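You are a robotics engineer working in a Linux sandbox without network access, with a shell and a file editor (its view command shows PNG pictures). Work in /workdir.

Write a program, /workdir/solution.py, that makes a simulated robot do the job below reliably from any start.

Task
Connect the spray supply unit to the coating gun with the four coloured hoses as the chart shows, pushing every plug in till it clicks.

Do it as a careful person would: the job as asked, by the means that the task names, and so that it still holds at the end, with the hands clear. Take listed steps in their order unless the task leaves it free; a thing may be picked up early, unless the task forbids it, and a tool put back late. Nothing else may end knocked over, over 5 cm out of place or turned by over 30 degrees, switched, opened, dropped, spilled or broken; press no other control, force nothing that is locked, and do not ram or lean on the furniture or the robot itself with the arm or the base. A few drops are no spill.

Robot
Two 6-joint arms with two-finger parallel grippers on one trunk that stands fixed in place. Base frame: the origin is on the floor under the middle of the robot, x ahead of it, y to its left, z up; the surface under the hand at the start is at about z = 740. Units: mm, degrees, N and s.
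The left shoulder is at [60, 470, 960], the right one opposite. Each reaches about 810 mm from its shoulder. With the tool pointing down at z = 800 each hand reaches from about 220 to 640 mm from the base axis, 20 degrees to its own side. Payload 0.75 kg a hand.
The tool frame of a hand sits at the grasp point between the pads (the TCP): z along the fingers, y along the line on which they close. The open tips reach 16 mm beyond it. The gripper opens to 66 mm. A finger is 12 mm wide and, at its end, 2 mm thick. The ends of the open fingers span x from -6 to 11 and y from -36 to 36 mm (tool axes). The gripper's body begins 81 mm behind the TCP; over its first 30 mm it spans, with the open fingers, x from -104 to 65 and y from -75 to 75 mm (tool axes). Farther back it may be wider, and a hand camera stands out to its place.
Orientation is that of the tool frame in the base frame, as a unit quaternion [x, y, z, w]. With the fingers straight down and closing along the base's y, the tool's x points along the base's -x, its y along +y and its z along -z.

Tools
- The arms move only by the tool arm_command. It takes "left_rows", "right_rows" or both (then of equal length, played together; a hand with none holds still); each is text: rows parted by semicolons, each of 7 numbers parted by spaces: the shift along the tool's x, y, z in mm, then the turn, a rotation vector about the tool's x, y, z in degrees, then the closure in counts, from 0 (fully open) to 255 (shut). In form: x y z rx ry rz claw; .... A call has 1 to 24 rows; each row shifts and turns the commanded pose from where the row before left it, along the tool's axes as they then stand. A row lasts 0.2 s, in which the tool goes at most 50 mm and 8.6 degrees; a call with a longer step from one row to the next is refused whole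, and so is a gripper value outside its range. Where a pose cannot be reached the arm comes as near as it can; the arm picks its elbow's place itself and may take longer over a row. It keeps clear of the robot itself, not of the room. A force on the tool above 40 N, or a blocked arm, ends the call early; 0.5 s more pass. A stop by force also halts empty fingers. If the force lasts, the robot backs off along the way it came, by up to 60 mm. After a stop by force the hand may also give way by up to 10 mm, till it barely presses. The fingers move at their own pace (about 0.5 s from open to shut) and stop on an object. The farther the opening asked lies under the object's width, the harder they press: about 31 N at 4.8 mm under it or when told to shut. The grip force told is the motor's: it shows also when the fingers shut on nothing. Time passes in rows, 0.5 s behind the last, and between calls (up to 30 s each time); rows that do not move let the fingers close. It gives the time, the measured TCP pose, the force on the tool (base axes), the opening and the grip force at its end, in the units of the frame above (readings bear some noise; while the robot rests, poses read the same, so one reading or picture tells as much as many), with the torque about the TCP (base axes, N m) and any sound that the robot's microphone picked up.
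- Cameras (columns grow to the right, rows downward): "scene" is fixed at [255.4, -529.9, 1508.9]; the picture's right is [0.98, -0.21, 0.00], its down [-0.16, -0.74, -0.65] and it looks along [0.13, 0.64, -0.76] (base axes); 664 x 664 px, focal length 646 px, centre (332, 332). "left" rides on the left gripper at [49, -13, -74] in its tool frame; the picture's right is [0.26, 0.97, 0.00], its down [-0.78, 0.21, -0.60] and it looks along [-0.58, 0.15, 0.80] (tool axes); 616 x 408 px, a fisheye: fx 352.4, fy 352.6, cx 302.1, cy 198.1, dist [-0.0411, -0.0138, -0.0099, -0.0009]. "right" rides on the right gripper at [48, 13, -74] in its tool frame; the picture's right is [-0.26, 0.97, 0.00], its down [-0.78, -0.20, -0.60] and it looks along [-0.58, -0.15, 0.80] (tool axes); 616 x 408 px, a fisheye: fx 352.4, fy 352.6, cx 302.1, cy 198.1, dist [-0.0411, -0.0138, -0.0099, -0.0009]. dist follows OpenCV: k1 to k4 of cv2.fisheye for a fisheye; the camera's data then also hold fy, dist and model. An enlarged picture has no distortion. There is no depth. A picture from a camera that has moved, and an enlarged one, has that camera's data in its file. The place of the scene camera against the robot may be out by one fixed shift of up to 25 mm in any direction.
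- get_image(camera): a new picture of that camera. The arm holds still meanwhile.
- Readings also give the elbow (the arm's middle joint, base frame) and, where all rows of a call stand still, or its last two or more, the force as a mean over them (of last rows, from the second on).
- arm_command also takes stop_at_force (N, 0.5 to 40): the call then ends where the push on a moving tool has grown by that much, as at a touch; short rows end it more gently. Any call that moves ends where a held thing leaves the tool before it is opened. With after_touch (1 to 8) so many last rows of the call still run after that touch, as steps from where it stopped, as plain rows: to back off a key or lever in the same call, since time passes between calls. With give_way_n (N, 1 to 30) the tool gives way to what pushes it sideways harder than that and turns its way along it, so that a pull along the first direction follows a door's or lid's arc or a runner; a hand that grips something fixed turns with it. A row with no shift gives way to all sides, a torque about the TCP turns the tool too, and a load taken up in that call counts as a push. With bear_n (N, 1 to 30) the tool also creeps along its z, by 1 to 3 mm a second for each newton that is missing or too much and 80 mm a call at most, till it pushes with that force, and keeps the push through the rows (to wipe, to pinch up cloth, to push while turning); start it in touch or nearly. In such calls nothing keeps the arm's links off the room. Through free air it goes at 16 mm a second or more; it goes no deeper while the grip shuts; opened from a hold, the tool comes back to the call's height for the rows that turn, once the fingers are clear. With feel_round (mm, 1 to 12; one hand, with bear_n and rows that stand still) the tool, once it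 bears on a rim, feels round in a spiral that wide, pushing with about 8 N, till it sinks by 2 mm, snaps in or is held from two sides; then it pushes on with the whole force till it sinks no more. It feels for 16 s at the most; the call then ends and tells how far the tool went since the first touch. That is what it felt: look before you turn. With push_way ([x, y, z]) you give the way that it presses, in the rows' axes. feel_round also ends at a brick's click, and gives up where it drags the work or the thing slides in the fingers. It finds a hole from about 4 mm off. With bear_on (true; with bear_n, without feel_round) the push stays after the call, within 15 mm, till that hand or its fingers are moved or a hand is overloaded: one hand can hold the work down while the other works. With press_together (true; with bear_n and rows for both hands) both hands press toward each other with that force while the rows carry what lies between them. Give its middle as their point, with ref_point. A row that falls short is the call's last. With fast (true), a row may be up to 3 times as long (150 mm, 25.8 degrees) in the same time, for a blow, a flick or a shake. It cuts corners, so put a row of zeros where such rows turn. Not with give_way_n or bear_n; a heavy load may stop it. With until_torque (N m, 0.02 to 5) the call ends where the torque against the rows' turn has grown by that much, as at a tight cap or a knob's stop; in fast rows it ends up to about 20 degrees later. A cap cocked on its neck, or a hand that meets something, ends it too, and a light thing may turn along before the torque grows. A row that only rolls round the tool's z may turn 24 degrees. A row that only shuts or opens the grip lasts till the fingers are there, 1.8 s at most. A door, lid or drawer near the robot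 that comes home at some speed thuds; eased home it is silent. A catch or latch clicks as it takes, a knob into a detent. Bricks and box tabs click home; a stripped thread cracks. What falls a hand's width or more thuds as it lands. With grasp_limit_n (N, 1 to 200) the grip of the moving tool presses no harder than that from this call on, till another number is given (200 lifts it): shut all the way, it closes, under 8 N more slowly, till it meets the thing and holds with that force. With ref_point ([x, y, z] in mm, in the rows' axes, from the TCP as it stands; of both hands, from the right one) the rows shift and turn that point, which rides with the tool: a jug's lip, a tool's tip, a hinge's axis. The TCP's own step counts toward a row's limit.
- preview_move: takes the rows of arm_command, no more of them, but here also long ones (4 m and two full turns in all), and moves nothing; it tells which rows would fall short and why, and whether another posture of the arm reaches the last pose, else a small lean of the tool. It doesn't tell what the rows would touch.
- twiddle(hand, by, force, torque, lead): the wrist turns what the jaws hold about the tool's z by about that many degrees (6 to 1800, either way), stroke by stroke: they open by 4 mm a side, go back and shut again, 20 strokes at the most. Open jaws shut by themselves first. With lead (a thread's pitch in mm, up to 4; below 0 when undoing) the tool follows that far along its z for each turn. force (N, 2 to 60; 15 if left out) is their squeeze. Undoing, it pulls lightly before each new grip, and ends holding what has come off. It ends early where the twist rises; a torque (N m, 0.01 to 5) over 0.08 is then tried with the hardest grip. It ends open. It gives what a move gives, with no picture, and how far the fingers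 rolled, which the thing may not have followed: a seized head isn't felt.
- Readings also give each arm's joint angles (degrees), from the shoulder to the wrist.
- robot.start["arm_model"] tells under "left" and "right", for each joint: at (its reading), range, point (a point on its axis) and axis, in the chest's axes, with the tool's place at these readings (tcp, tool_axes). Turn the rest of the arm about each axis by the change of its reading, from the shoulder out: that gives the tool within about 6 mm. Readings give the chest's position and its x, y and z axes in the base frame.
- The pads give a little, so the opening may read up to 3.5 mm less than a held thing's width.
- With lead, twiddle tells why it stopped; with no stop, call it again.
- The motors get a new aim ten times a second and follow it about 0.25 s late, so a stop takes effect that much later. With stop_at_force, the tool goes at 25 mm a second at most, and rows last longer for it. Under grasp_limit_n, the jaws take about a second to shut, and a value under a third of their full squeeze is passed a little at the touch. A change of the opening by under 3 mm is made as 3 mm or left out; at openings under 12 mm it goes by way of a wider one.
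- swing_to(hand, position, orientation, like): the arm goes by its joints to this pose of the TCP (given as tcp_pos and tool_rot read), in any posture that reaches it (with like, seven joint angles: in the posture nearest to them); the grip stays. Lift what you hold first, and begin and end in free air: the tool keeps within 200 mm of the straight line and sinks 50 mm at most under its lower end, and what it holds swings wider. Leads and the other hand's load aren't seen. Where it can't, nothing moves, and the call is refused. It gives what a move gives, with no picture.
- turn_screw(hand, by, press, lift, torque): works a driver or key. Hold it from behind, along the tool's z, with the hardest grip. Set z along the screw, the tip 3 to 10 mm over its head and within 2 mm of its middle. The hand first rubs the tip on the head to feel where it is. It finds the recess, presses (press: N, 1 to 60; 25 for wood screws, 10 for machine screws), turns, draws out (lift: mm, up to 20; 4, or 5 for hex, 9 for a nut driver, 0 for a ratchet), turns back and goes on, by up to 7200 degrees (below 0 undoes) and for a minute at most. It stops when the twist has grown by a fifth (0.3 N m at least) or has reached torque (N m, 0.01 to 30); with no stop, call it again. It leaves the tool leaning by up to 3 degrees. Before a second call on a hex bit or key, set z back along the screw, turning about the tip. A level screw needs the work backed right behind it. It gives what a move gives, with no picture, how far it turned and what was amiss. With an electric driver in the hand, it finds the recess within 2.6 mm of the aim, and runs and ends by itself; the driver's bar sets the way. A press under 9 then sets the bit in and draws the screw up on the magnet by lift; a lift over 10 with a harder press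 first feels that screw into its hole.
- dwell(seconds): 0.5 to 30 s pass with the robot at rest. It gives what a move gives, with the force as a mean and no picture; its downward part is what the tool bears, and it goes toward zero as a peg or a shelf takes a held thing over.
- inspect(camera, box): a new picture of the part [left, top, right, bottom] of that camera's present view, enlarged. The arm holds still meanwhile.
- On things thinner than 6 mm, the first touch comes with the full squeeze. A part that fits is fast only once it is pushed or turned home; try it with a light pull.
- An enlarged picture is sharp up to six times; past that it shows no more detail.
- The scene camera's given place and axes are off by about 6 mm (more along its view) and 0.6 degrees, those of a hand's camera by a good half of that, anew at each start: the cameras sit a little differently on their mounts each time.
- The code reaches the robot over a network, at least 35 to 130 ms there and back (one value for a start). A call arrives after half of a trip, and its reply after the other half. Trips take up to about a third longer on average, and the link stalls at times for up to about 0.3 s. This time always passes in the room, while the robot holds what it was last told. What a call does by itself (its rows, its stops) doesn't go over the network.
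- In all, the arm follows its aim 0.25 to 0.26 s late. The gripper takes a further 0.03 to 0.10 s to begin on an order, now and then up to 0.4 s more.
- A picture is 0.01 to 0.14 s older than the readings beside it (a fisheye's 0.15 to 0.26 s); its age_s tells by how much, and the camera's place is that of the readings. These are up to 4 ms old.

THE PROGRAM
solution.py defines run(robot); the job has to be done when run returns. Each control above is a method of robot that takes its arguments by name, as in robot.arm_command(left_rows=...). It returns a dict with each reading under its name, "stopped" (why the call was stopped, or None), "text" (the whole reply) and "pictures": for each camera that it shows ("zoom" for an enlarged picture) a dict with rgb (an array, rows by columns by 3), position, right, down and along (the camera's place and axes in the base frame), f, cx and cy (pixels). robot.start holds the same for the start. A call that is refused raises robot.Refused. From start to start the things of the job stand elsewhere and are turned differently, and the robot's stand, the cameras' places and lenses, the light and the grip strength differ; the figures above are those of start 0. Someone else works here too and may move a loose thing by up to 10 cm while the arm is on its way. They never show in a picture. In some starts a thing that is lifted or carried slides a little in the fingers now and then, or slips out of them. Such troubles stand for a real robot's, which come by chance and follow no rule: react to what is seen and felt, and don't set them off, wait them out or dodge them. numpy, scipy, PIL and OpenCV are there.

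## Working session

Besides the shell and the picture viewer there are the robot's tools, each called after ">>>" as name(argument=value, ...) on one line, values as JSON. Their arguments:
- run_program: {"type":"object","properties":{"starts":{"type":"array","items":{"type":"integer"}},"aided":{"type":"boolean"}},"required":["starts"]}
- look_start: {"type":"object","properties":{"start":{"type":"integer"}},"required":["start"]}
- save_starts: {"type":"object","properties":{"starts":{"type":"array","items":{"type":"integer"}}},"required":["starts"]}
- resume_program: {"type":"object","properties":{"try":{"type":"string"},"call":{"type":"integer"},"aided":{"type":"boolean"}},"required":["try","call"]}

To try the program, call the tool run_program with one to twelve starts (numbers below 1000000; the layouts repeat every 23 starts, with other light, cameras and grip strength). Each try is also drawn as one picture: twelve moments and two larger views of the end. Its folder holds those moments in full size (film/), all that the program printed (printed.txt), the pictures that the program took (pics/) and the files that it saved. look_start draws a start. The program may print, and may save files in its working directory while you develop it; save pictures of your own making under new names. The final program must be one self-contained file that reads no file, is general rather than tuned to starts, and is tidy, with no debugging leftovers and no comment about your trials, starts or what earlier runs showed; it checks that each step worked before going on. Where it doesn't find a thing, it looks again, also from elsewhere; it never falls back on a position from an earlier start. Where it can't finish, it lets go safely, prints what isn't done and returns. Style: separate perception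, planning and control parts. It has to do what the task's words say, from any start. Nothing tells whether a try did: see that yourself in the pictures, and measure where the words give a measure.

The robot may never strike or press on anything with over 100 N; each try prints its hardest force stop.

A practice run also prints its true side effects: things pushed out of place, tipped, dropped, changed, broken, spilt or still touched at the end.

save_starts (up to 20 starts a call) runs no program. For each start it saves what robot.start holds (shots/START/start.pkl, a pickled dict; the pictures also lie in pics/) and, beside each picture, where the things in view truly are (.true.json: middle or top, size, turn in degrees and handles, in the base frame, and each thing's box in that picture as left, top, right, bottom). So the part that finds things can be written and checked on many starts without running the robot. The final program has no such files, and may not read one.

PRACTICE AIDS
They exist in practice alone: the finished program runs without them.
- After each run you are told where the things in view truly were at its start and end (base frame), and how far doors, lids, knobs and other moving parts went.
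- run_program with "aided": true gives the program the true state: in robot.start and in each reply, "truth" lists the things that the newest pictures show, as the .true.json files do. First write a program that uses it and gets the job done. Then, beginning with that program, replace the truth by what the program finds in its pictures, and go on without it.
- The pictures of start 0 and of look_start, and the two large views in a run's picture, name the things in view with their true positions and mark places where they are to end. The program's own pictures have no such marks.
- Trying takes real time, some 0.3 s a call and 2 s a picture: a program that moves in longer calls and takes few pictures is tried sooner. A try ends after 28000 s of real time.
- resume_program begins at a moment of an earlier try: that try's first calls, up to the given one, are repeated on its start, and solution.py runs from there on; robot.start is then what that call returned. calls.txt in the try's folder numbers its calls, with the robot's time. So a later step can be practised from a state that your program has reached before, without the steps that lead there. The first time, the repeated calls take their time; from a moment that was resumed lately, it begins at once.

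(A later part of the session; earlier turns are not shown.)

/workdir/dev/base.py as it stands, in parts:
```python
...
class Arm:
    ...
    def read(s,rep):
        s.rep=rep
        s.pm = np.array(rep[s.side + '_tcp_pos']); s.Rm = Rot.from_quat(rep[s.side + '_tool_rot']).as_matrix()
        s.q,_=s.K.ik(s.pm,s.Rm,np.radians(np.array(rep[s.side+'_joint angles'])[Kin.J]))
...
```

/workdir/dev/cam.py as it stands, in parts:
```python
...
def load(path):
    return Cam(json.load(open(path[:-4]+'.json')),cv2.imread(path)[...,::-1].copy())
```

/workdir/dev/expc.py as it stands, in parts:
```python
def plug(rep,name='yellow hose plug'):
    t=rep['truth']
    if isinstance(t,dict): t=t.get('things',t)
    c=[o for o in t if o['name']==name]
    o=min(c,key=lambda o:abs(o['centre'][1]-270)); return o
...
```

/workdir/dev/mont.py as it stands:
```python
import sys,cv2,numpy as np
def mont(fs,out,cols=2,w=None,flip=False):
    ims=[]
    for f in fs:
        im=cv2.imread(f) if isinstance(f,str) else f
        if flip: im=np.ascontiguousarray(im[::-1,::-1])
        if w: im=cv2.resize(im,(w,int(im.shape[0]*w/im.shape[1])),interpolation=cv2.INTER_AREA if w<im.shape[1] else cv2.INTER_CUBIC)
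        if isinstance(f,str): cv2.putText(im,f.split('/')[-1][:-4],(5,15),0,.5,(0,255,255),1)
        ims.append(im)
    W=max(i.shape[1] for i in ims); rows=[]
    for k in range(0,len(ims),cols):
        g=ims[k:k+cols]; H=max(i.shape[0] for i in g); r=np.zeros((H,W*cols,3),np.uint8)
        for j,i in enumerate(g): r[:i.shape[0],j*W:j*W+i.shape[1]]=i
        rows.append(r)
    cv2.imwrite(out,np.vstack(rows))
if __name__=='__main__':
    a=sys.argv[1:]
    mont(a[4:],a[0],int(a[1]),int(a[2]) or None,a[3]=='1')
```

View /workdir/tmp/m.png

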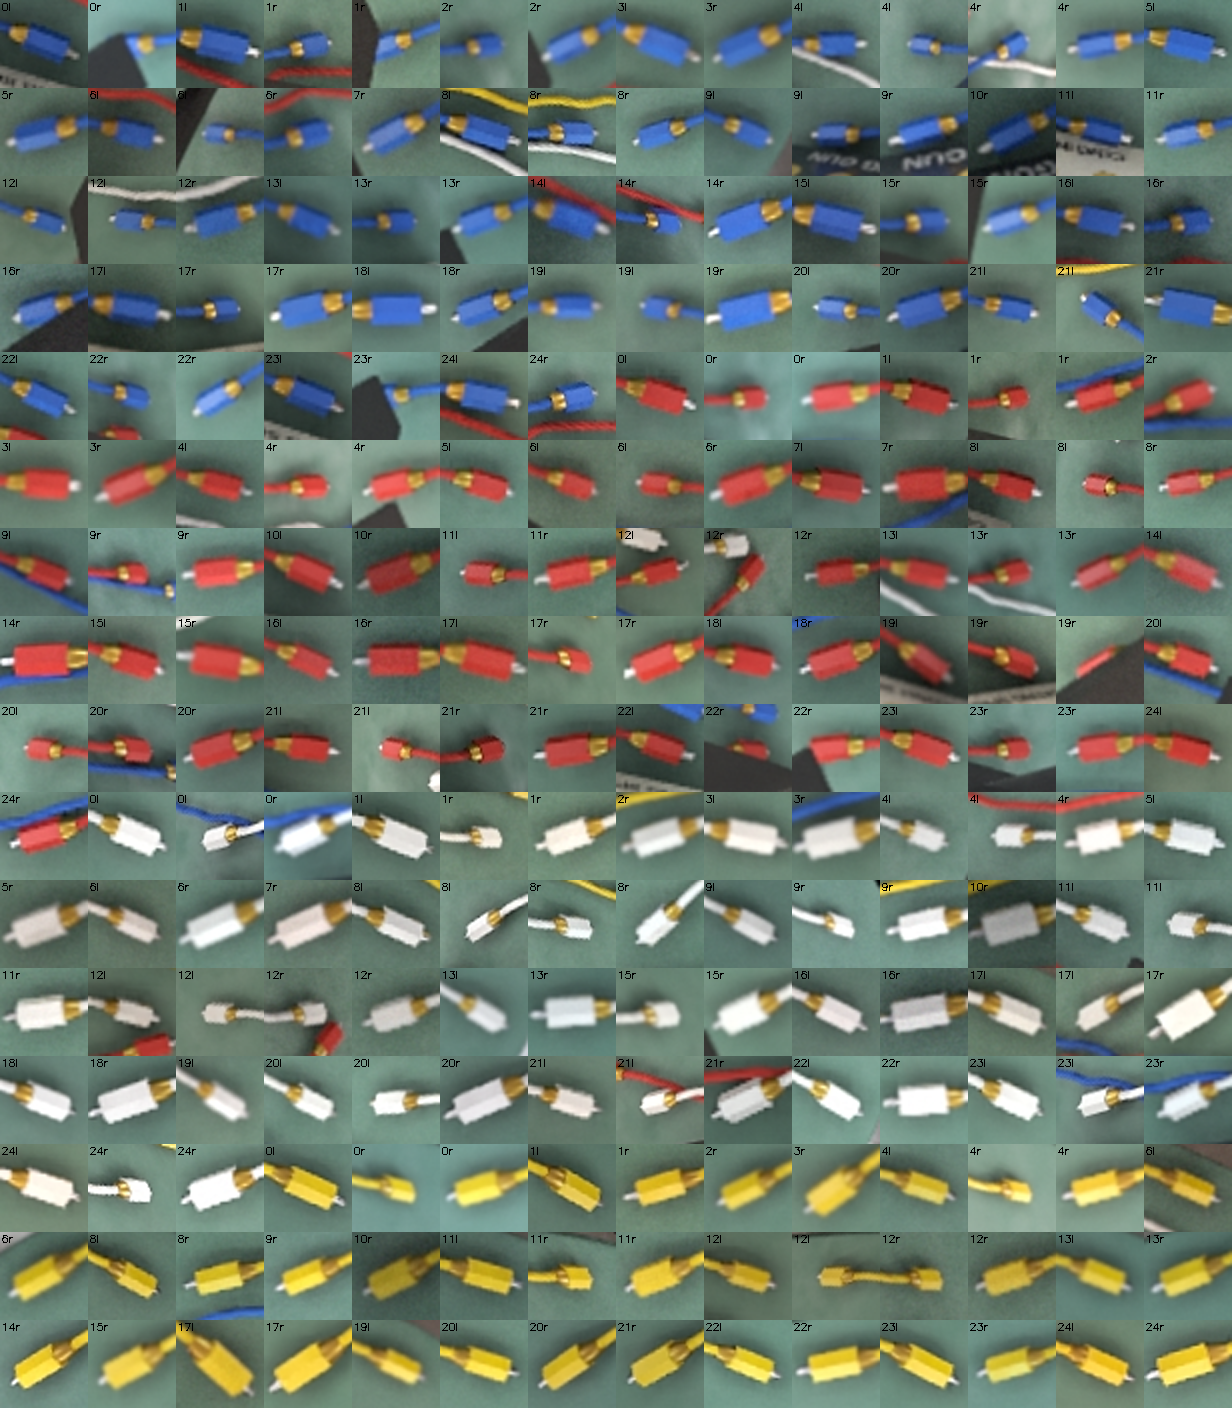

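```bash
mkdir -p /workdir/parts; cd /workdir; cat > parts/00_head.py <<'EOF'
"""Connects the spray supply unit to the coating gun with four hoses, as the chart shows.

The file has three parts. Perception finds sockets, plugs and the chart in the pictures of the hand
cameras. Planning chooses hands, grasps and paths. Control moves the arms and checks every step.
Lengths are in mm and angles in degrees.
"""
import itertools
import re
from dataclasses import dataclass, field, replace
from functools import cached_property

import cv2
import numpy as np
from scipy.optimize import least_squares, linear_sum_assignment
from scipy.spatial.transform import Rotation

# The bench and the two units. The units face the robot; each has a row of four sockets.
TABLE = 740.0
SOCKET_Z = TABLE + 50.5
SOCKET_PITCH = 46.0
RING_RADIUS = 11.0
HOLE_RADIUS = 3.3
UNIT_HALF_WIDTH = 107.0
UNIT_DEPTH = 110.0
UNIT_HEIGHT = {'supply': 110.0, 'gun': 90.0}
UNIT_TOP_LOAD = {'supply': (12.0, 125.0), 'gun': (15.0, 135.0)}  # gauges, gun: set back by, height

# A plug, in its own frame: the origin is the middle of the hexagon, x points to the tip.
HEX_RADIUS = 8.5
HEX_HALF = 12.8
PLUG_HALF = 23.0
FERRULE_END = 4.25
HOSE_LENGTH = 470.0
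COLOURS = ('blue', 'yellow', 'red', 'white')

# The gripper, in the tool frame.
TIP_Z = 16.0
TIP_X = (-1.3, 9.0)
FULL_OPENING = 66.0

X_AXIS, Y_AXIS, Z_AXIS = np.eye(3)


def unit_vector(v):
    return v / np.maximum(np.linalg.norm(v, axis=-1, keepdims=True), 1e-9)


def turn(vector):
    return Rotation.from_rotvec(vector, degrees=True).as_matrix()


def turn_of(matrix):
    return Rotation.from_matrix(matrix).as_rotvec(degrees=True)


def grid(*axes):
    return np.stack(np.meshgrid(*axes, indexing='ij'), -1).reshape(-1, len(axes)).astype(float)


@dataclass(frozen=True, eq=False)
class Pose:
    """A place and an orientation, or a stack of them."""
    p: np.ndarray
    R: np.ndarray = field(default_factory=lambda: np.eye(3))

    def __matmul__(self, other):
        return Pose(self.p + other.p @ self.R.T, self.R @ other.R)

    def inverse(self):
        return Pose(-self.p @ self.R, self.R.T)

    def place(self, points):
        return points @ np.swapaxes(self.R, -1, -2) + (self.p if self.p.ndim == 1 else self.p[:, None])

    def local(self, points):
        return (points - self.p) @ self.R

    def shifted(self, by):
        return Pose(self.p + by, self.R)

    def varied(self, change):
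        """The pose after a shift, then a yaw, pitch and roll, all in its own axes."""
        change = np.asarray(change, float)
        return self @ Pose(change[..., :3], Rotation.from_euler('ZYX', change[..., 3:], degrees=True).as_matrix())

    @property
    def heading(self):
        return np.degrees(np.arctan2(self.R[1, 0], self.R[0, 0]))


@dataclass(frozen=True, eq=False)
class Box:
    """A block whose sides lie along the base axes."""
    low: np.ndarray
    high: np.ndarray

    def distance(self, points):
        gap = np.maximum(self.low - points, points - self.high)
        return np.linalg.norm(np.maximum(gap, 0), axis=-1) + np.minimum(gap.max(-1), 0)

    def planes(self, margin=0.0):
        return np.vstack([np.eye(3), -np.eye(3)]), np.r_[self.high, -self.low] + margin
EOF
cat > parts/10_vision.py <<'EOF'


# ======================================================================================================
# Perception
# ======================================================================================================

def ramp(value, low, high):
    return np.clip((value - low) / (high - low), 0, 1)


def sample(image, pixels):
    """The image's values at these pixels, which may come in an array of any shape."""
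    flat = pixels.reshape(-1, 2).astype(np.float32)
    padded = np.resize(flat, (len(flat) // 1000 + 1, 1000, 2)) if len(flat) else np.zeros((1, 1, 2), np.float32)
    values = cv2.remap(image, padded, None, cv2.INTER_LINEAR, borderMode=cv2.BORDER_REPLICATE)
    return values.reshape(-1, *image.shape[2:])[:len(flat)].reshape(pixels.shape[:-1] + image.shape[2:])


def hidden_by(planes, eye, points):
    """Whether the line from the eye to each point passes through the convex body inside the planes."""
    normals, offsets = planes
    room = offsets - normals @ eye
    rate = (points - eye) @ normals.T
    at = room / np.where(np.abs(rate) < 1e-9, 1e-9, rate)
    return np.where(rate < 0, at, 0).max(-1).clip(0) < np.where(rate >= 0, at, 1).min(-1).clip(None, 1)


def finger_planes(opening, side, margin):
    """One finger as a wedge, in the tool frame; side is +1 or -1."""
    normals = np.array([[0, 0, 1], [0, -side, 0], [0, side, 0.46], [-1, 0, 0.4], [1, 0, 0.36], [0, 0, -1]], float)
    tip = [TIP_Z, -opening / 2, opening / 2 + 2 + 0.46 * TIP_Z, 0.4 * TIP_Z - TIP_X[0], 0.36 * TIP_Z + TIP_X[1], 80]
    return normals, np.array(tip) + margin


class View:
    """A picture of a hand camera, with the poses of that camera and of its hand."""

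    def __init__(self, picture, hand, mount, opening):
        self.picture, self.hand, self.mount, self.opening = picture, hand, mount, opening
        self.rgb = picture['rgb']
        self.camera = hand @ mount
        self.eye = self.camera.p
        self.focal = np.array([picture['f'], picture.get('fy', picture['f'])])
        self.centre = np.array([picture['cx'], picture['cy']])
        self.bend = np.r_[picture['dist'][::-1], 1] if picture.get('model') == 'fisheye' else None

    def project(self, points):
        local = self.camera.local(points)
        if self.bend is None:
            return local[..., :2] / np.maximum(local[..., 2:], 1) * self.focal + self.centre
        angle = np.minimum(np.arctan2(np.hypot(local[..., :1], local[..., 1:2]), local[..., 2:]), 1.3)
        return unit_vector(local[..., :2]) * angle * np.polyval(self.bend, angle ** 2) * self.focal + self.centre

    def ray(self, pixels):
        flat = (np.asarray(pixels, float) - self.centre) / self.focal
        angle = radius = np.linalg.norm(flat, axis=-1, keepdims=True)
        if self.bend is None:
            angle = np.arctan(radius)
        else:
            for _ in range(8):
                angle = np.minimum(radius / np.polyval(self.bend, angle ** 2), 1.3)
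        return np.concatenate([unit_vector(flat) * np.sin(angle), np.cos(angle)], -1) @ self.camera.R.T

    def at_height(self, pixels, z):
        ray = self.ray(pixels)
        return self.eye + ray * (z - self.eye[2]) / np.minimum(ray[..., 2:], -1e-3)

    def scale(self, point):
        """Pixels to a millimetre at the point."""
        return self.focal[0] / np.linalg.norm(point - self.eye)

    def shows(self, points, boxes=(), margin=1.0):
        """Whether each point is in the picture, and not behind a finger or one of the boxes."""
        pixels = self.project(points)
        seen = ((pixels > 2) & (pixels < np.array(self.rgb.shape[1::-1]) - 3)).all(-1)
        for side in (1, -1):
            seen &= ~hidden_by(finger_planes(self.opening, side, margin), self.mount.p, self.hand.local(points))
        for box in boxes:
            seen &= ~hidden_by(box.planes(), self.eye, points)
        return seen

    @cached_property
    def tone(self):
        return cv2.GaussianBlur(np.sqrt(self.rgb.astype(np.float32) / 255 + 0.02), (0, 0), 1.0)

    @cached_property
    def goldness(self):
        red, green, blue = cv2.split(cv2.GaussianBlur(self.rgb.astype(np.float32), (0, 0), 0.7))
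        return (np.minimum(red, green) - blue) / (green + 20)

    @cached_property
    def colours(self):
        """For each hose colour, how much each pixel looks like it, from 0 to 1. Brass counts as yellow."""
        red, green, blue = cv2.split(cv2.GaussianBlur(self.rgb.astype(np.float32), (0, 0), 0.7))
        maps = {'yellow': ramp(self.goldness, 0.2, 0.42) * ramp(green / (red + 1), 0.45, 0.6),
                'red': ramp((red - np.maximum(green, blue)) / (red + 20), 0.25, 0.42),
                'blue': ramp((blue - np.maximum(green, 1.25 * red)) / (blue + 20), 0.1, 0.25)}
        darkest = np.minimum(np.minimum(red, green), blue)
        tint = 1 - darkest / (np.maximum(np.maximum(red, green), blue) + 1)
        size = int(np.clip(36 * self.focal[0] / (self.eye[2] - TABLE), 15, 401))
        ground = cv2.morphologyEx(darkest, cv2.MORPH_OPEN, np.ones((size, size), np.uint8))
        ground = np.maximum(ground, 0.75 * np.median(darkest[green > 1.12 * red + 3].tolist() or [80]))
        maps['white'] = ramp(darkest / ground, 1.15, 1.45) * ramp(tint, 0.24, 0.15) * ramp(green / (red + 1), 1.2, 1.1)
        return maps


# ----- Fitting outlines to the edges in a picture

def line(start, end, count):
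    """Points along a straight edge, clear of its ends, with their tangents."""
    start, end = np.asarray(start, float), np.asarray(end, float)
    along = np.linspace(0.1, 0.9, count)[:, None]
    return np.hstack([start + along * (end - start), np.tile(unit_vector(end - start), (count, 1))])


def arc(centre, radius, first, second, angles):
    """Points along a circle, with their tangents."""
    cos, sin = np.cos(np.radians(angles))[:, None], np.sin(np.radians(angles))[:, None]
    return np.hstack([centre + radius * (cos * first + sin * second), cos * second - sin * first])


def projected_outline(view, pose, outline):
    pixels = view.project(pose.place(outline[:, :3]))
    along = unit_vector(view.project(pose.place(outline[:, :3] + 0.1 * outline[:, 3:])) - pixels)
    return pixels, along[..., ::-1] * [-1, 1]


def nearest_edges(image, pixels, normals, reach):
    """How far along each normal the likeliest edge lies, in pixels, and its strength from 0 to 1."""
    steps = np.arange(-reach - 2, reach + 2.01, 0.5)
    tangents = normals[:, None, ::-1] * [1, -1]
    rows = pixels[:, None] + normals[:, None] * steps[:, None]
    values = sum(sample(image, rows + side * tangents) for side in (-2, 0, 2)) / 3
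    rise = np.linalg.norm(values[:, 6:] - values[:, :-6], axis=2)
    offsets = (steps[6:] + steps[:-6])[1:-1] / 2
    before, here, after = rise[:, :-2], rise[:, 1:-1], rise[:, 2:]
    strength = ((here >= before) & (here >= after)) * here ** 2 / (here ** 2 + 0.035 ** 2)
    best = np.arange(len(pixels)), (strength * np.exp(-(offsets / reach) ** 2)).argmax(1)
    bend = np.minimum(before[best] - 2 * here[best] + after[best], -1e-6)
    return offsets[best[1]] + np.clip(0.25 * (before[best] - after[best]) / bend, -0.5, 0.5), strength[best]


def fit_outline(view, outline_at, prior, spread, change, reaches):
    """Moves an outline onto the picture's edges.

    The pose is the prior after a change (see Pose.varied) whose parts are expected within spread.
    outline_at(pose) gives the edges that can be seen; reaches tells how far to look in each round, in mm.
    Returns the pose and the share of the outline that lies on edges.
    """
    change, spread = np.array(change, float), np.array(spread, float)
    scale = view.scale(prior.p)
    support = 0.0
    for reach in np.maximum(np.array(reaches) * scale, 1.5):
        outline = outline_at(prior.varied(change))
        if len(outline) < 12:
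            return prior, 0.0
        pixels, normals = projected_outline(view, prior.varied(change), outline)
        offsets, strength = nearest_edges(view.tone, pixels, normals, reach)
        targets = pixels + normals * offsets[:, None]
        noise = max(reach / 4, 0.5)
        for _ in range(4):
            trials = prior.varied(change + np.vstack([np.zeros(6), 0.01 * np.eye(6)]))
            misses = ((view.project(trials.place(outline[:, :3])) - targets) * normals).sum(-1) / noise
            slopes = (misses[1:] - misses[0]) / 0.01
            weights = 0.5 * strength / (1 + misses[0] ** 2)
            change -= np.linalg.solve((slopes * weights) @ slopes.T + np.diag(spread ** -2),
                                      (slopes * weights) @ misses[0] + change / spread ** 2)
        support = np.mean(strength * np.exp(-(misses[0] * noise / max(0.15 * scale, 1.0)) ** 2))
    return prior.varied(change), support


# ----- The camera's place on the hand

def fingertip_outline(opening, side):
    """The edges of the fingertips that the camera sees; it sits on the side -side of the tool's y."""
    (front, back), half = TIP_X, opening / 2
    edges = [line((back, side * half, TIP_Z), (back + 6.3, side * half, TIP_Z - 20), 10),
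             line((back, -side * (half + 1), TIP_Z), (back + 4.4, -side * (half + 2.4), TIP_Z - 14), 10)]
    for y in (half, -half):
        edges += [line((back, y, TIP_Z), (front, y, TIP_Z), 8),
                  line((front, y, TIP_Z), (front - 2.8, y, TIP_Z - 14), 10)]
    return np.vstack(edges)


def measure_mount(views):
    """The camera's true pose in the tool frame, from where the open fingertips show in the views."""
    mount = views[0].mount
    outline = fingertip_outline(views[0].opening, -np.sign(mount.p[1]))
    own = [View(view.picture, Pose(np.zeros(3)), mount, view.opening) for view in views]
    shifts = grid(*[np.arange(-9, 9.1, 0.75)] * 3)
    normals = projected_outline(own[0], own[0].hand, outline)[1]
    pixels = own[0].project(outline[:, :3] + shifts[:, None])
    score = 0
    for view in own:
        rise = np.linalg.norm(sample(view.tone, pixels + 2 * normals) - sample(view.tone, pixels - 2 * normals), axis=-1)
        score = score + (rise / (rise + 0.05)).mean(1)
    start = np.r_[shifts[score.argmax()], 0, 0, 0]
    fits = [fit_outline(view, lambda pose: outline, view.hand, [4, 4, 4, 0.01, 0.01, 0.01], start, [1, 0.7, 0.5])
            for view in own]
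    best = max(support for _, support in fits)
    return mount.shifted(-np.median([pose.p for pose, support in fits if support > 0.8 * best], axis=0))


# ----- Sockets

def find_rings(view, centre, half_size, hidden=None):
    """The brass rings of the sockets, as points in the upright plane through centre, the clearest first."""
    ys, zs = (np.arange(-half, half + 0.1) for half in half_size)
    points = centre + grid([0], ys, zs).reshape(len(ys), len(zs), 3)
    seen = view.shows(points) if hidden is None else view.shows(points) & ~hidden(points)
    gold = sample(view.goldness, view.project(points)).clip(0, 0.6) * seen
    radius = np.hypot(*np.mgrid[-18:19, -18:19])

    def mean(inner, outer):
        kernel = ((radius >= inner) & (radius <= outer)).astype(np.float32)
        share, total = (cv2.filter2D(image.astype(np.float32), -1, kernel / kernel.sum(), borderType=cv2.BORDER_CONSTANT)
                        for image in (seen, gold))
        return total / np.maximum(share, 1e-3), share

    (hole, hole_seen), (ring, ring_seen), (around, _) = mean(0, 2.3), mean(5.5, 9), mean(14, 17)
    score = (ring - np.maximum(hole, around) * 0.7 - np.minimum(hole, around) * 0.3) * (hole_seen > 0.5) * (ring_seen > 0.5)
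    score = score.astype(np.float32)
    peaks = (score > 0.15) & (score == cv2.dilate(score, np.ones((25, 25), np.uint8)))
    return points[peaks][np.argsort(-score[peaks])]


def fit_ring(view, guess, range_spread=6.0, hidden=None):
    """The middle of a socket's ring, ranged by its size, and how well the ring's outline fits."""
    circles = np.vstack([arc(np.zeros(3), RING_RADIUS, Y_AXIS, Z_AXIS, np.arange(0, 360, 5.0)),
                         arc(np.zeros(3), HOLE_RADIUS, Y_AXIS, Z_AXIS, np.arange(0, 360, 20.0))])
    ray = unit_vector(guess - view.eye)
    across = unit_vector(np.cross(Z_AXIS, ray))
    prior = Pose(guess, np.c_[ray, across, np.cross(ray, across)])
    circles = np.hstack([circles[:, :3] @ prior.R, circles[:, 3:] @ prior.R])

    def outline_at(pose):
        points = pose.place(circles[:, :3])
        seen = view.shows(points, margin=0.7)
        return circles[seen if hidden is None else seen & ~hidden(points)]

    pose, support = fit_outline(view, outline_at, prior, [range_spread, 4, 4, 1, 1, 1], np.zeros(6), [2, 1.2, 0.7, 0.4])
    return pose.p, support


# ----- Plugs

def lying(place, heading):
    return Pose(np.array(place, float), turn([0, 0, heading]))


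def plug_match(view, colour, poses, boxes=()):
    """How well the picture's colours fit a plug in each of a stack of poses, from about 0 to 1."""
    axis, sight = poses.R[:, :, 0], unit_vector(poses.p - view.eye)
    side = np.cross(axis, sight)
    sin = np.linalg.norm(side, axis=1, keepdims=True).clip(0.25)
    side, bulge = side / sin, np.sqrt(1 - sin ** 2) / sin
    from_behind = (axis * sight).sum(1, keepdims=True) > 0

    def seen_as(name, along, across):
        along = np.broadcast_to(along, (len(axis), np.shape(along)[-1]))
        points = (poses.p[:, None, None] + along[:, :, None, None] * axis[:, None, None]
                  + np.array(across)[:, None] * side[:, None, None]).reshape(len(axis), -1, 3)
        seen = view.shows(points, boxes, margin=0.5)
        values = sample(view.colours[name], view.project(points))
        return ((values * seen).sum(1) + 0.3) / (seen.sum(1) + 0.6), seen.mean(1)

    front = HEX_HALF + 6.5 * bulge
    rear = np.where(from_behind, -HEX_HALF + 7.5 * bulge, -HEX_HALF - 6.5 * bulge)
    body, shown = seen_as(colour, rear + 2 + np.linspace(0, 1, 6) * (front - rear - 4), [-5.5, -2.5, 0, 2.5, 5.5])
    beside = seen_as(colour, np.linspace(-9, 11, 5), [-11.5, -10, 10, 11.5])[0]
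    ahead = seen_as(colour, front + np.array([2.5, 5]) / sin, [-6, -4.5, 4.5, 6])[0]
    neck = seen_as(colour, np.minimum(rear, -HEX_HALF - 5 * bulge) - [5, 8], [-8.5, -7.5, 7.5, 8.5])[0]
    ferrule = seen_as('yellow', np.minimum(rear, -HEX_HALF + 3 * bulge) - [2.5, 4.5, 6.5], [-2.5, 0, 2.5])[0]
    return (body * (0.55 + 0.45 * ferrule) - 0.4 * beside - 0.3 * ahead - 0.1 * neck) * ramp(shown, 0.3, 0.7)


def best_match(view, colour, prior, spread, boxes=(), rounds=5):
    """Narrows a random search round the prior. Returns the best change (see Pose.varied) and its match."""
    rng = np.random.default_rng(0)
    spread = np.array(spread, float)
    middle, width = np.zeros(6), spread
    for _ in range(rounds):
        changes = middle + width * rng.standard_normal((300, 6))
        scores = plug_match(view, colour, prior.varied(changes), boxes) - 0.01 * ((changes / spread) ** 2).sum(1)
        elite = changes[np.argsort(-scores)[:25]]
        middle, width = elite.mean(0), elite.std(0) + 0.08 * spread
    return middle, plug_match(view, colour, prior.varied(middle[None]), boxes)[0]


def find_plugs(view, colour, boxes):
    """The plugs of this colour that lie on the table, roughly: (pose, match), the clearest first."""
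    thickness = cv2.distanceTransform((view.colours[colour] > 0.5).astype(np.uint8), cv2.DIST_L2, 5)
    thickness = cv2.GaussianBlur(thickness, (0, 0), 1.5)
    pixels = np.argwhere((thickness > 2) & (thickness == cv2.dilate(thickness, np.ones((7, 7), np.uint8))))
    places = view.at_height(pixels[:, ::-1], TABLE + HEX_RADIUS)
    ranges = np.linalg.norm(places - view.eye, axis=1)
    radii = thickness[tuple(pixels.T)] * ranges / view.focal[0]
    likely = (radii > 4.6) & (radii < 15) & (ranges < 2 * (view.eye[2] - TABLE) + 60) & view.shows(places, boxes)
    starts = grid([-4, 0, 4], [-4, 0, 4], [0], np.arange(0, 360, 15), [0], [0])
    found, tried = [], []
    for place in places[likely][np.argsort(-radii[likely])]:
        if len(tried) == 10 or any(np.linalg.norm(place - other) < 12 for other in tried):
            continue
        tried.append(place)
        scores = plug_match(view, colour, Pose(place).varied(starts), boxes)
        if scores.max() > 0.3:
            prior = Pose(place).varied(starts[scores.argmax()])
            change, match = best_match(view, colour, prior, [4, 3, 0.5, 10, 1, 0.1], boxes, rounds=4)
            found.append((prior.varied(change), match))
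    found.sort(key=lambda plug: -plug[1])
    return [(pose, match) for k, (pose, match) in enumerate(found)
            if match > 0.55 and all(np.linalg.norm(pose.p - other.p) > 25 for other, _ in found[:k])]


def plug_outline(view, pose):
    """The edges of the hexagon and of the ferrule's end that the view shows."""
    eye = pose.local(view.eye)
    angles = np.radians(np.arange(0, 360, 60))
    corners = HEX_RADIUS * np.c_[0 * angles, np.sin(angles), np.cos(angles)]
    middles = (corners + np.roll(corners, -1, 0)) / 2
    facing = ((eye - middles) * middles).sum(1) > 0
    half = HEX_HALF * X_AXIS
    edges = []
    for k, corner in enumerate(corners):
        if facing[k] or facing[k - 1]:
            edges.append(line(corner - half, corner + half, 12))
        if facing[k]:
            edges += [line(corner + end, corners[(k + 1) % 6] + end, 7) for end in (half, -half)]
    up = unit_vector(eye * [0, 1, 1])
    edges.append(arc(-(PLUG_HALF - 0.4) * X_AXIS, FERRULE_END, up, np.cross(X_AXIS, up), np.linspace(-70, 70, 10)))
    edges = np.vstack(edges)
    return edges[view.shows(pose.place(edges[:, :3]), margin=0.4)]


def fit_plug(view, colour, prior, spread, boxes=()):
    """The exact pose of a plug near the prior, how well its edges fit and how well its colours do."""
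    spread = np.r_[spread, 1e3]
    rough = best_match(view, colour, prior, np.r_[spread[:5], 0.1], boxes)[0]
    fits = []
    for start, roll in itertools.product((rough[:5], np.zeros(5)), (0, 15, 30, 45)):
        pose, support = fit_outline(view, lambda at: plug_outline(view, at), prior, spread, np.r_[start, roll],
                                    [2.5, 2, 1.4, 1, 0.6, 0.4])
        fits.append((pose, support, plug_match(view, colour, pose.varied(np.zeros((1, 6))), boxes)[0]))
    return max(fits, key=lambda fit: fit[1] + 0.5 * fit[2])
EOF
cat > dev/h.py <<'EOF'
"""dev helpers: load the parts as one namespace"""
import sys,glob,pickle,json,time
sys.path.insert(0,'/workdir/dev')
for _f in sorted(glob.glob('/workdir/parts/[0-8]*.py')): exec(compile(open(_f).read(),_f,'exec'),globals())
from mont import mont
np.set_printoptions(suppress=True,precision=2,linewidth=220)
def rpose(rep,side): return Pose(np.array(rep[side+'_tcp_pos'],float),Rotation.from_quat(rep[side+'_tool_rot']).as_matrix())
def campose(d): return Pose(np.array(d['position'],float),Rotation.from_matrix(np.array([d['right'],d['down'],d['along']]).T).as_matrix())
def start(s): return pickle.load(open(f'/workdir/shots/{s}/start.pkl','rb'))
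def sview(st,side):
    h=rpose(st,side); d=st['pictures'][side]; return View(d,h,h.inverse()@campose(d),st[side+'_opening'])
def dots(im,uv,col=(255,0,255),r=1.3):
    for u in np.reshape(uv,(-1,2)):
        if np.abs(u).max()<5000: cv2.circle(im,(int(round(u[0]*16)),int(round(u[1]*16))),int(r*16),col,-1,cv2.LINE_AA,4)
    return im
def bgr(v): return v.rgb[...,::-1].copy()
EOF
cat > dev/t1.py <<'EOF'
from h import *
t0=time.time(); out={}
for s in range(25):
    st=start(s)
    row=[]
    for side in ['left','right']:
        v=sview(st,side); m=measure_mount([v]); v=View(v.picture,v.hand,m,v.opening)
        th=[o for o in json.load(open(f'shots/{s}/pics/000_{side}.true.json'))['things'] if 'plug' in o['name'] and 'box' in o]
        X=np.array([o['centre'] for o in th]); b=np.array([o['box'] for o in th],float); uv=(b[:,:2]+b[:,2:])/2-.5
        def mk(x): return View(v.picture,Pose(v.hand.p+x[:3],turn(x[3:])@v.hand.R),m,v.opening)
        sol=least_squares(lambda x:np.r_[(mk(x).project(X)-uv).ravel(),x[:3]/5,x[3:]/4],np.zeros(6),loss='soft_l1'); w=mk(sol.x)
        rg=find_rings(w,np.array([510,100,SOCKET_Z]),(500,110)); P=w.at_height(w.project(rg),SOCKET_Z)
        res=[]
        for c in COLOURS:
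            f=find_plugs(w,c,[])
            tr=[o for o in th if o['name'].startswith(c)]
            for pose,mt in f:
                o=min(tr,key=lambda o:np.linalg.norm(pose.p-o['centre'])) if tr else None
                if o is None or np.linalg.norm(pose.p-o['centre'])>15: res.append(f'FALSE {c[0]}{pose.p[:2].round()} {mt:.2f}')
                else: res.append(f"{c[0]} {mt:.2f} {(pose.heading-o['yaw']-90+90)%180-90:.0f}"+('' if np.sign(pose.R[1,0])==np.sign(o['centre'][1]-100) else ' REV'))
            for o in tr:
                if not any(np.linalg.norm(p.p-o['centre'])<15 for p,_ in f) and w.shows(np.array(o['centre'])+grid([-12,12],[-25,25],[0])).all(): res.append(f"MISS {c[0]} r{np.linalg.norm(w.eye-o['centre'])/(w.eye[2]-TABLE):.1f}")
        print(s,side[0],len(th),sol.x[3:].round(0),' '.join('%d,%d'%tuple(p[:2]) for p in sorted(P.tolist(),key=lambda p:-p[1])),'|','; '.join(res))
print(time.time()-t0)
EOF
python3 dev/t1.py
```

```text
0 l 8 [-1.  2.  6.] 457,261 457,249 | b 0.90 -1; y 0.95 -0; r 0.95 -0; r 0.89 4; MISS w r1.1
0 r 7 [-3.  0.  3.] 615,-70 | FALSE b[684. -50.] 0.61; y 0.95 -0; y 0.91 -2; FALSE y[667. -68.] 0.75; r 0.95 2; w 0.81 -2; w 0.58 -3 REV
1 l 8 [0. 0. 4.]  | b 0.93 0; y 0.95 0; r 0.95 -1; r 0.92 3; MISS w r1.1
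1 r 8 [ 2.  4. -0.]  | FALSE b[ 658. -128.] 0.56; y 0.93 -2; FALSE y[ 641. -145.] 0.81; FALSE y[993.  40.] 0.76; FALSE y[987.  70.] 0.67; r 0.96 -1; w 0.91 0; w 0.77 -2
2 l 6 [ 0.  1. -2.]  | b 0.95 1
2 r 7 [ 3.  0. -2.]  | b 0.89 1; b 0.70 -0; y 0.94 0; FALSE y[948. -44.] 0.82; FALSE y[ 592. -120.] 0.79; FALSE y[952. 108.] 0.69; FALSE y[952.  80.] 0.60; FALSE y[950.  13.] 0.60; r 0.93 1; MISS w r1.0
3 l 8 [-0.  3.  1.]  | b 0.90 -4; r 0.95 1; MISS w r1.0
3 r 8 [-3. -1. -1.]  | b 0.94 -4; b 0.71 -1; FALSE b[632. -19.] 0.56; y 0.92 -0; FALSE y[659. -35.] 0.78; r 0.95 -0; w 0.91 0
4 l 8 [ 2. -1.  0.]  | b 0.79 -2; y 0.94 1; FALSE y[931.  76.] 0.70; FALSE y[952. 235.] 0.63; FALSE y[948. 193.] 0.63; FALSE y[957. 285.] 0.63; FALSE y[938. 110.] 0.62; FALSE y[942. 145.] 0.62; r 0.95 -0; MISS w r1.2; MISS w r1.2
4 r 8 [2. 3. 1.]  | b 0.88 0; y 0.90 -2; FALSE y[655.   8.] 0.82; y 0.82 1; r 0.95 -0; r 0.93 -4; w 0.76 1
5 l 8 [ 0. -1.  0.]  | b 0.92 -1; r 0.95 -3; r 0.93 -2; MISS w r1.1
5 r 8 [ 2.  2. -1.]  | b 0.95 -1; b 0.77 2; FALSE b[596.  22.] 0.61; FALSE y[581.   5.] 0.77; FALSE y[957.  14.] 0.74; FALSE y[981. 178.] 0.64; r 0.96 -4; MISS w r1.5; MISS w r1.1
6 l 8 [-6.  3.  1.]  | b 0.89 -1; MISS b r1.4; y 0.89 1; FALSE y[912. 289.] 0.84; FALSE y[925.  67.] 0.62; FALSE y[915. 247.] 0.62; FALSE y[919. 179.] 0.61; FALSE y[919. 136.] 0.61; FALSE y[917. 217.] 0.61; r 0.95 -0; r 0.94 2; MISS w r1.1
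6 r 7 [ 2.  1. -3.]  | b 0.82 1; FALSE b[628. -65.] 0.61; y 0.95 -0; FALSE y[607. -79.] 0.76; r 0.96 -0; r 0.75 -4; w 0.94 -0
7 l 8 [ 2. -2. -3.]  | r 0.96 -2; r 0.91 1
7 r 8 [ 1.  1. -1.]  | b 0.93 1; b 0.68 -2; FALSE b[609. -80.] 0.62; FALSE y[586. -98.] 0.79; r 0.94 -3; MISS w r1.0
8 l 8 [-4. -0.  4.]  | b 0.93 -3; y 0.94 0; FALSE y[1043.  106.] 0.79; FALSE y[1039.    3.] 0.66; FALSE y[1044.   71.] 0.57; r 0.96 -2; r 0.91 2; MISS w r1.0; MISS w r1.4
8 r 7 [-1. -0.  5.] 608,-120 | b 0.93 0; b 0.90 -2; FALSE b[ 673. -100.] 0.62; y 0.96 -1; y 0.88 0; FALSE y[ 653. -116.] 0.79; FALSE y[1056.  -36.] 0.78; r 0.94 1; MISS w r1.3; MISS w r1.1
9 l 8 [-1. -3.  3.]  | b 0.83 -0; b 0.77 1; FALSE y[929. 149.] 0.83; FALSE y[913.  39.] 0.72; FALSE y[924. 108.] 0.63; r 0.95 -3; r 0.93 3; MISS w r1.1
9 r 8 [0. 1. 2.]  | b 0.79 1; FALSE b[605. -92.] 0.59; y 0.95 -1; FALSE y[932.  28.] 0.83; FALSE y[ 588. -108.] 0.76; FALSE y[949. 118.] 0.60; FALSE y[937.  60.] 0.60; r 0.94 -2; r 0.88 -5; MISS w r1.4; MISS w r1.0
10 l 7 [ 2. -1.  0.] 464,111 | b 0.93 1; MISS b r1.4; r 0.94 1
10 r 8 [ 1.  2. -0.] 654,63 | b 0.81 -1; FALSE b[704.  91.] 0.65; y 0.95 -1; y 0.89 -2; FALSE y[681.  73.] 0.80; r 0.96 2; w 0.88 0
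11 l 7 [ 0. -0.  0.]  | b 0.90 3; y 0.95 -1; y 0.90 -2; r 0.94 3; MISS w r1.1; MISS w r1.3
11 r 6 [-2.  0. -1.] 489,-164 | b 0.90 2; y 0.93 -2; y 0.91 -1; FALSE y[744. -65.] 0.75; r 0.95 -0; w 0.87 1; FALSE w[733.  92.] 0.64
12 l 7 [0. 1. 1.]  | b 0.86 -2; b 0.84 0; y 0.88 -0; y 0.85 -0; r 0.94 -1; FALSE r[944.  68.] 0.59; MISS w r1.1; MISS w r1.3
12 r 8 [ 1.  2. -2.]  | b 0.89 -0; y 0.94 -2; y 0.87 0; FALSE y[726. -55.] 0.79; r 0.92 -1; r 0.73 -6; w 0.88 0; w 0.79 -5
13 l 8 [-0. -0.  3.]  | b 0.74 -2; MISS b r1.5; y 0.94 0; r 0.95 -3; MISS w r1.1
13 r 8 [ 1.  1. -4.]  | b 0.87 -1; b 0.79 1; FALSE b[679. -47.] 0.62; y 0.95 0; FALSE y[659. -61.] 0.74; r 0.93 -5; r 0.93 2; w 0.87 2
14 l 8 [-2.  3.  4.]  | b 0.88 -2; r 0.95 -1
14 r 8 [ 2. -0.  2.]  | b 0.95 -0; b 0.77 -0; FALSE b[598.  29.] 0.64; FALSE y[581.  12.] 0.79; FALSE y[934.  -8.] 0.76; MISS y r1.1; r 0.95 -0
15 l 7 [ 3. -2.  1.]  | b 0.91 1; r 0.95 1; r 0.93 2
15 r 7 [ 2.  2. -0.] 610,-164 481,-291 | b 0.81 6; FALSE b[ 681. -140.] 0.61; y 0.94 -1; FALSE y[ 664. -158.] 0.71; r 0.95 -3; w 0.88 1; w 0.64 -2
16 l 8 [0. 0. 2.]  | b 0.88 -2; r 0.95 -2; MISS w r1.0
16 r 8 [ 1. -1. -2.]  | b 0.81 1; FALSE b[632.   3.] 0.64; FALSE y[611. -13.] 0.83; r 0.95 0; w 0.93 1
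17 l 8 [ 0. -1. -2.] 450,148 450,138 | b 0.91 -0; y 0.93 -1; r 0.95 1; MISS w r1.1; MISS w r1.3
17 r 7 [ 1.  2. -0.]  | b 0.95 2; b 0.83 -1; FALSE b[ 667. -108.] 0.65; FALSE b[ 621. -112.] 0.57; y 0.95 -1; FALSE y[ 647. -126.] 0.76; y 0.72 10; r 0.96 -1; r 0.85 -3; w 0.89 1
18 l 8 [ 4. -5. -1.]  | b 0.92 -1; y 0.94 0; r 0.96 -3; MISS r r1.4; MISS w r1.2
18 r 8 [-1.  2. -2.] 610,-117 | b 0.92 0; b 0.86 -3; FALSE b[674. -94.] 0.65; FALSE y[ 654. -110.] 0.81; r 0.96 -1; w 0.95 0
19 l 8 [ 1. -1.  5.]  | b 0.83 1; b 0.70 0; y 0.89 2; r 0.93 -2; MISS w r1.1
19 r 8 [ 4. -0. -1.]  | b 0.94 -0; FALSE b[609. -92.] 0.66; FALSE y[ 589. -108.] 0.81; r 0.94 -1; MISS w r1.6
20 l 7 [-3.  2.  0.]  | y 0.94 -0; y 0.91 -2; FALSE y[ 964. -116.] 0.81; FALSE y[961.  -1.] 0.62; FALSE y[957.  84.] 0.61; FALSE y[964. -88.] 0.61; r 0.95 -1; r 0.93 2; MISS w r1.2; MISS w r1.2
20 r 8 [3. 0. 1.]  | b 0.92 -1; b 0.64 -2; FALSE b[ 607. -158.] 0.64; y 0.95 -2; FALSE y[ 586. -174.] 0.74; r 0.95 2; r 0.84 -5; w 0.95 -1; MISS w r1.5
21 l 8 [ 0. -1. -1.]  | b 0.91 -2; b 0.89 1; y 0.93 1; y 0.85 -1; FALSE y[995. -44.] 0.68; FALSE y[997.  47.] 0.59; FALSE y[992.  11.] 0.58; FALSE y[995.  96.] 0.58; FALSE y[999. 138.] 0.58; r 0.95 -2; r 0.91 2; MISS w r1.1
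21 r 8 [ 1. -3. -0.]  | b 0.95 -0; FALSE b[686. -84.] 0.65; y 0.95 -1; FALSE y[ 665. -101.] 0.81; r 0.96 2; r 0.94 -3; FALSE r[918.  50.] 0.59; w 0.93 -2
22 l 8 [ 0. -0.  0.]  | b 0.91 -1; y 0.95 1; FALSE y[1024.  167.] 0.82; FALSE y[1026.   80.] 0.68; FALSE y[1023.  136.] 0.61; FALSE y[1026.  110.] 0.61; r 0.95 -4; MISS w r1.1
22 r 8 [-0.  0.  2.]  | b 0.82 1; FALSE b[690. -28.] 0.61; y 0.95 -1; y 0.82 6; FALSE y[667. -45.] 0.78; r 0.93 -4; w 0.83 -1
23 l 8 [-2.  3.  6.]  | b 0.93 1; y 0.95 0; r 0.96 -2; r 0.92 2; MISS w r1.1; MISS w r1.3
23 r 7 [-2.  0.  3.]  | FALSE b[676. -45.] 0.60; y 0.95 0; y 0.88 -0; FALSE y[660. -62.] 0.66; r 0.95 1; MISS w r1.4; MISS w r1.1
24 l 8 [-0.  1.  4.]  | b 0.89 -1; y 0.92 -0; FALSE y[995. 121.] 0.75; FALSE y[1004.   24.] 0.64; r 0.95 -1; MISS w r1.0; MISS w r1.4
24 r 7 [2. 4. 0.] 615,-165 | b 0.89 -0; FALSE b[ 680. -140.] 0.62; y 0.95 -1; y 0.86 -1; FALSE y[ 660. -157.] 0.78; r 0.96 -0; w 0.95 -0; w 0.79 -4; FALSE w[643. -41.] 0.55
86.28595519065857
```

```bash
cd /workdir; cat > dev/t2.py <<'EOF'
from h import *
ims=[]
for s,side in [(0,'left'),(9,'right'),(4,'left')]:
    v=sview(start(s),side); ims+= [bgr(v),cv2.cvtColor((v.colours['white']*255).astype(np.uint8),cv2.COLOR_GRAY2BGR)]
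mont(ims,'tmp/m.png',2,None,True)
for s in range(0,25):
  for side in ['left','right']:
    v=sview(start(s),side)
    o=[o for o in json.load(open(f'shots/{s}/pics/000_{side}.true.json'))['things'] if o['name']=='white hose plug' and 'box' in o]
    for t in o[:1]:
        b=t['box']; c=v.rgb[(b[1]+b[3])//2,(b[0]+b[2])//2]; print(s,side[0],c,np.median(v.rgb[max(0,b[1]-8):b[3]+8,max(0,b[0]-8):b[2]+8].reshape(-1,3),0),end=' | ')
EOF
python3 dev/t2.py
```

```text
0 l [252 251 249] [107. 136. 123.] | 0 r [255 255 255] [121. 158. 151.] | 1 l [228 226 221] [ 92. 116. 103.] | 1 r [240 229 213] [106. 130. 110.] | 2 l [91 67 47] [100.  88.  81.] | 2 r [216 214 202] [110. 139. 125.] | 3 l [242 234 226] [105. 129. 113.] | 3 r [0 1 1] [ 89.  108.5 103. ] | 4 l [225 224 221] [108. 135. 122.] | 4 r [255 251 239] [149. 170. 155.] | 5 l [227 232 234] [ 94. 121. 108.] | 5 r [210 198 182] [ 97. 115. 100.] | 6 l [215 204 197] [ 93. 111.  95.] | 6 r [25 26 24] [105. 137. 122.] | 7 l [63 44 33] [ 85. 102.  94.] | 7 r [20 19 17] [ 78. 105. 107.] | 8 l [197 195 192] [ 92. 114. 100.] | 8 r [215 219 217] [109. 139. 121.] | 9 l [214 214 214] [ 89. 116. 107.] | 9 r [255 253 241] [117. 151. 140.] | 10 l [65 57 53] [108. 107. 101.] | Traceback (most recent call last):
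  File "/workdir/dev/t2.py", line 11, in <module>
    b=t['box']; c=v.rgb[(b[1]+b[3])//2,(b[0]+b[2])//2]; print(s,side[0],c,np.median(v.rgb[max(0,b[1]-8):b[3]+8,max(0,b[0]-8):b[2]+8].reshape(-1,3),0),end=' | ')
                  ~~~~~^^^^^^^^^^^^^^^^^^^^^^^^^^^^^^^
IndexError: index 623 is out of bounds for axis 1 with size 616
```

View /workdir/tmp/m.png

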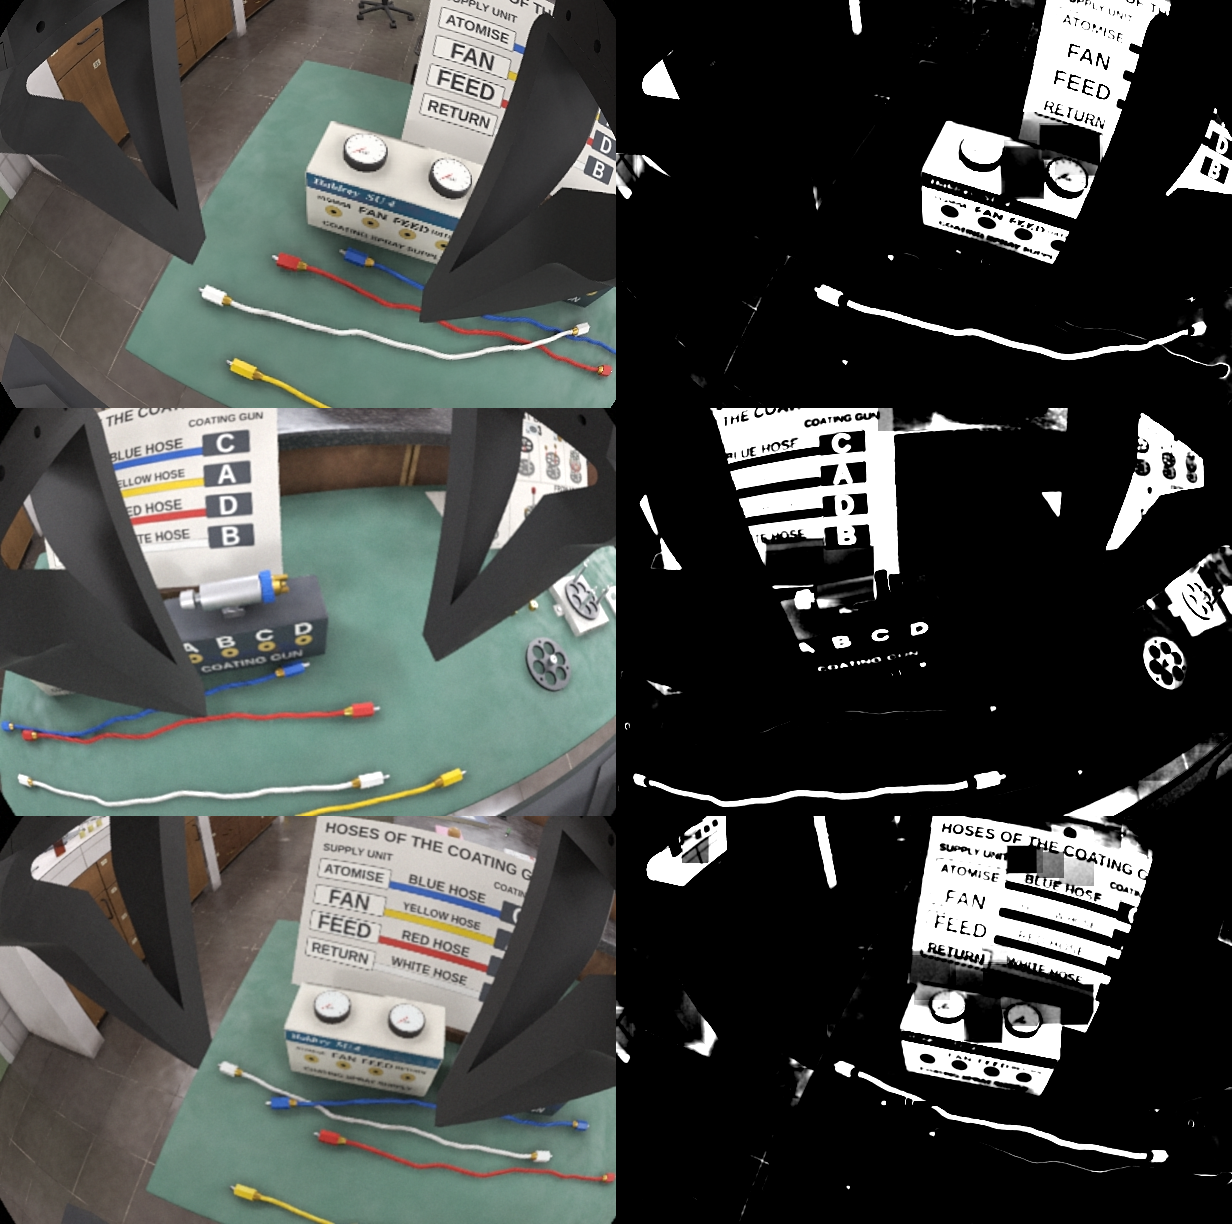

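```bash
cd /workdir; python3 - <<'EOF'
s=open('parts/10_vision.py').read()
a=s.index("    gold = sample(view.goldness, view.project(points))"); b=s.index("    peaks = (score > 0.15)")
s=s[:a]+'''    pixels = view.project(points)
    gold, light = sample(view.goldness, pixels).clip(0, 0.6), sample(view.tone[..., 0], pixels)
    radius = np.hypot(*np.mgrid[-18:19, -18:19])

    def mean(image, inner, outer):
        kernel = ((radius >= inner) & (radius <= outer)).astype(np.float32)
        share, total = (cv2.filter2D(part.astype(np.float32), -1, kernel / kernel.sum(), borderType=cv2.BORDER_CONSTANT)
                        for part in (seen, image * seen))
        return total / np.maximum(share, 1e-3), share

    (hole, hole_seen), (ring, ring_seen) = mean(light, 0, 2.3), mean(light, 5.5, 9)
    score = (mean(gold, 5.5, 9)[0] - mean(gold, 14, 17)[0]) * (0.4 + ramp(hole / (ring + 0.01), 1, 0.5)) * (hole < 0.97 * ring)
    score = (score * (hole_seen > 0.5) * (ring_seen > 0.5)).astype(np.float32)
'''+s[b:].replace("score > 0.15","score > 0.11")
open('parts/10_vision.py','w').write(s)
EOF
cat > dev/t3.py <<'EOF'
from h import *
for s in range(25):
    st=start(s)
    for side in ['left','right']:
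        v=sview(st,side); m=measure_mount([v]); v=View(v.picture,v.hand,m,v.opening)
        th=[o for o in json.load(open(f'shots/{s}/pics/000_{side}.true.json'))['things'] if 'plug' in o['name'] and 'box' in o]
        X=np.array([o['centre'] for o in th]); b=np.array([o['box'] for o in th],float); uv=(b[:,:2]+b[:,2:])/2-.5
        def mk(x): return View(v.picture,Pose(v.hand.p+x[:3],turn(x[3:])@v.hand.R),m,v.opening)
        sol=least_squares(lambda x:np.r_[(mk(x).project(X)-uv).ravel(),x[:3]/5,x[3:]/4],np.zeros(6),loss='soft_l1'); w=mk(sol.x)
        rg=find_rings(w,np.array([510,100,SOCKET_Z]),(500,130)); P=w.at_height(w.project(rg),SOCKET_Z)
        print(s,side[0],' '.join('%.0f,%.0f'%tuple(p[:2]) for p in sorted(P.tolist(),key=lambda p:-p[1])),end=' | ' if side=='left' else '\n')
EOF
python3 dev/t3.py
```

```text
0 l 506,315 506,269 506,223 | 0 r 507,24 508,-23 625,-65 508,-69
1 l 507,214 507,168 507,121 507,76 | 1 r 507,-76 507,-122 610,-150 507,-169 451,-317
2 l  | 2 r 457,17 456,-28 456,-74 560,-116 456,-120
3 l 506,314 506,269 506,222 506,176 | 3 r 507,-24 622,-44 507,-70
4 l 506,365 506,318 506,272 506,226 | 4 r 506,73 506,26 506,-19
5 l 456,365 457,319 457,273 | 5 r 553,0 539,-0
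6 l 456,314 456,269 456,223 456,178 | 6 r 456,66 455,21 455,-25 455,-70 570,-74
7 l 457,263 458,217 458,171 458,125 | 7 r 457,-74 557,-103 456,-121
8 l 505,265 505,219 505,174 506,127 | 8 r 506,19 506,-27 506,-74 617,-114 506,-120
9 l 456,219 456,173 457,127 456,20 | 9 r 456,-27 456,-74 557,-108 456,-120
10 l 505,416 | 10 r 507,75 635,59 507,29
11 l 555,315 555,268 555,222 556,176 | 11 r 557,23 557,-23 682,-69 557,-70
12 l 556,314 556,268 556,223 556,176 | 12 r 556,23 556,-23 556,-70
13 l 506,314 506,269 506,223 | 13 r 506,22 505,-24 623,-62 505,-70
14 l  | 14 r 456,26 554,4 540,4 456,-20
15 l 506,214 506,168 | 15 r 506,-78 506,-124 623,-160 506,-169
16 l  | 16 r 456,115 456,72 456,27 574,-12 456,-19
17 l 506,214 506,169 506,123 506,77 | 17 r 454,101 507,-123 601,-141 506,-170
18 l 506,263 506,218 506,172 506,126 | 18 r 507,-28 507,-74 618,-111 506,-120
19 l 457,219 457,173 | 19 r 459,-26 459,-72 560,-108 459,-119
20 l 455,214 455,168 456,123 456,76 | 20 r 456,-33 456,-79 456,-124 556,-169 456,-170
21 l 506,264 506,217 506,171 506,126 | 21 r 506,-27 506,-73 626,-106 506,-120
22 l 506,315 506,269 506,223 | 22 r 507,22 507,-23 627,-50 507,-70
23 l 506,315 506,269 506,223 506,177 | 23 r 508,69 508,24 508,-23 620,-60 508,-70
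24 l 507,214 507,168 507,122 | 24 r 506,-78 506,-123 622,-158 506,-169
```

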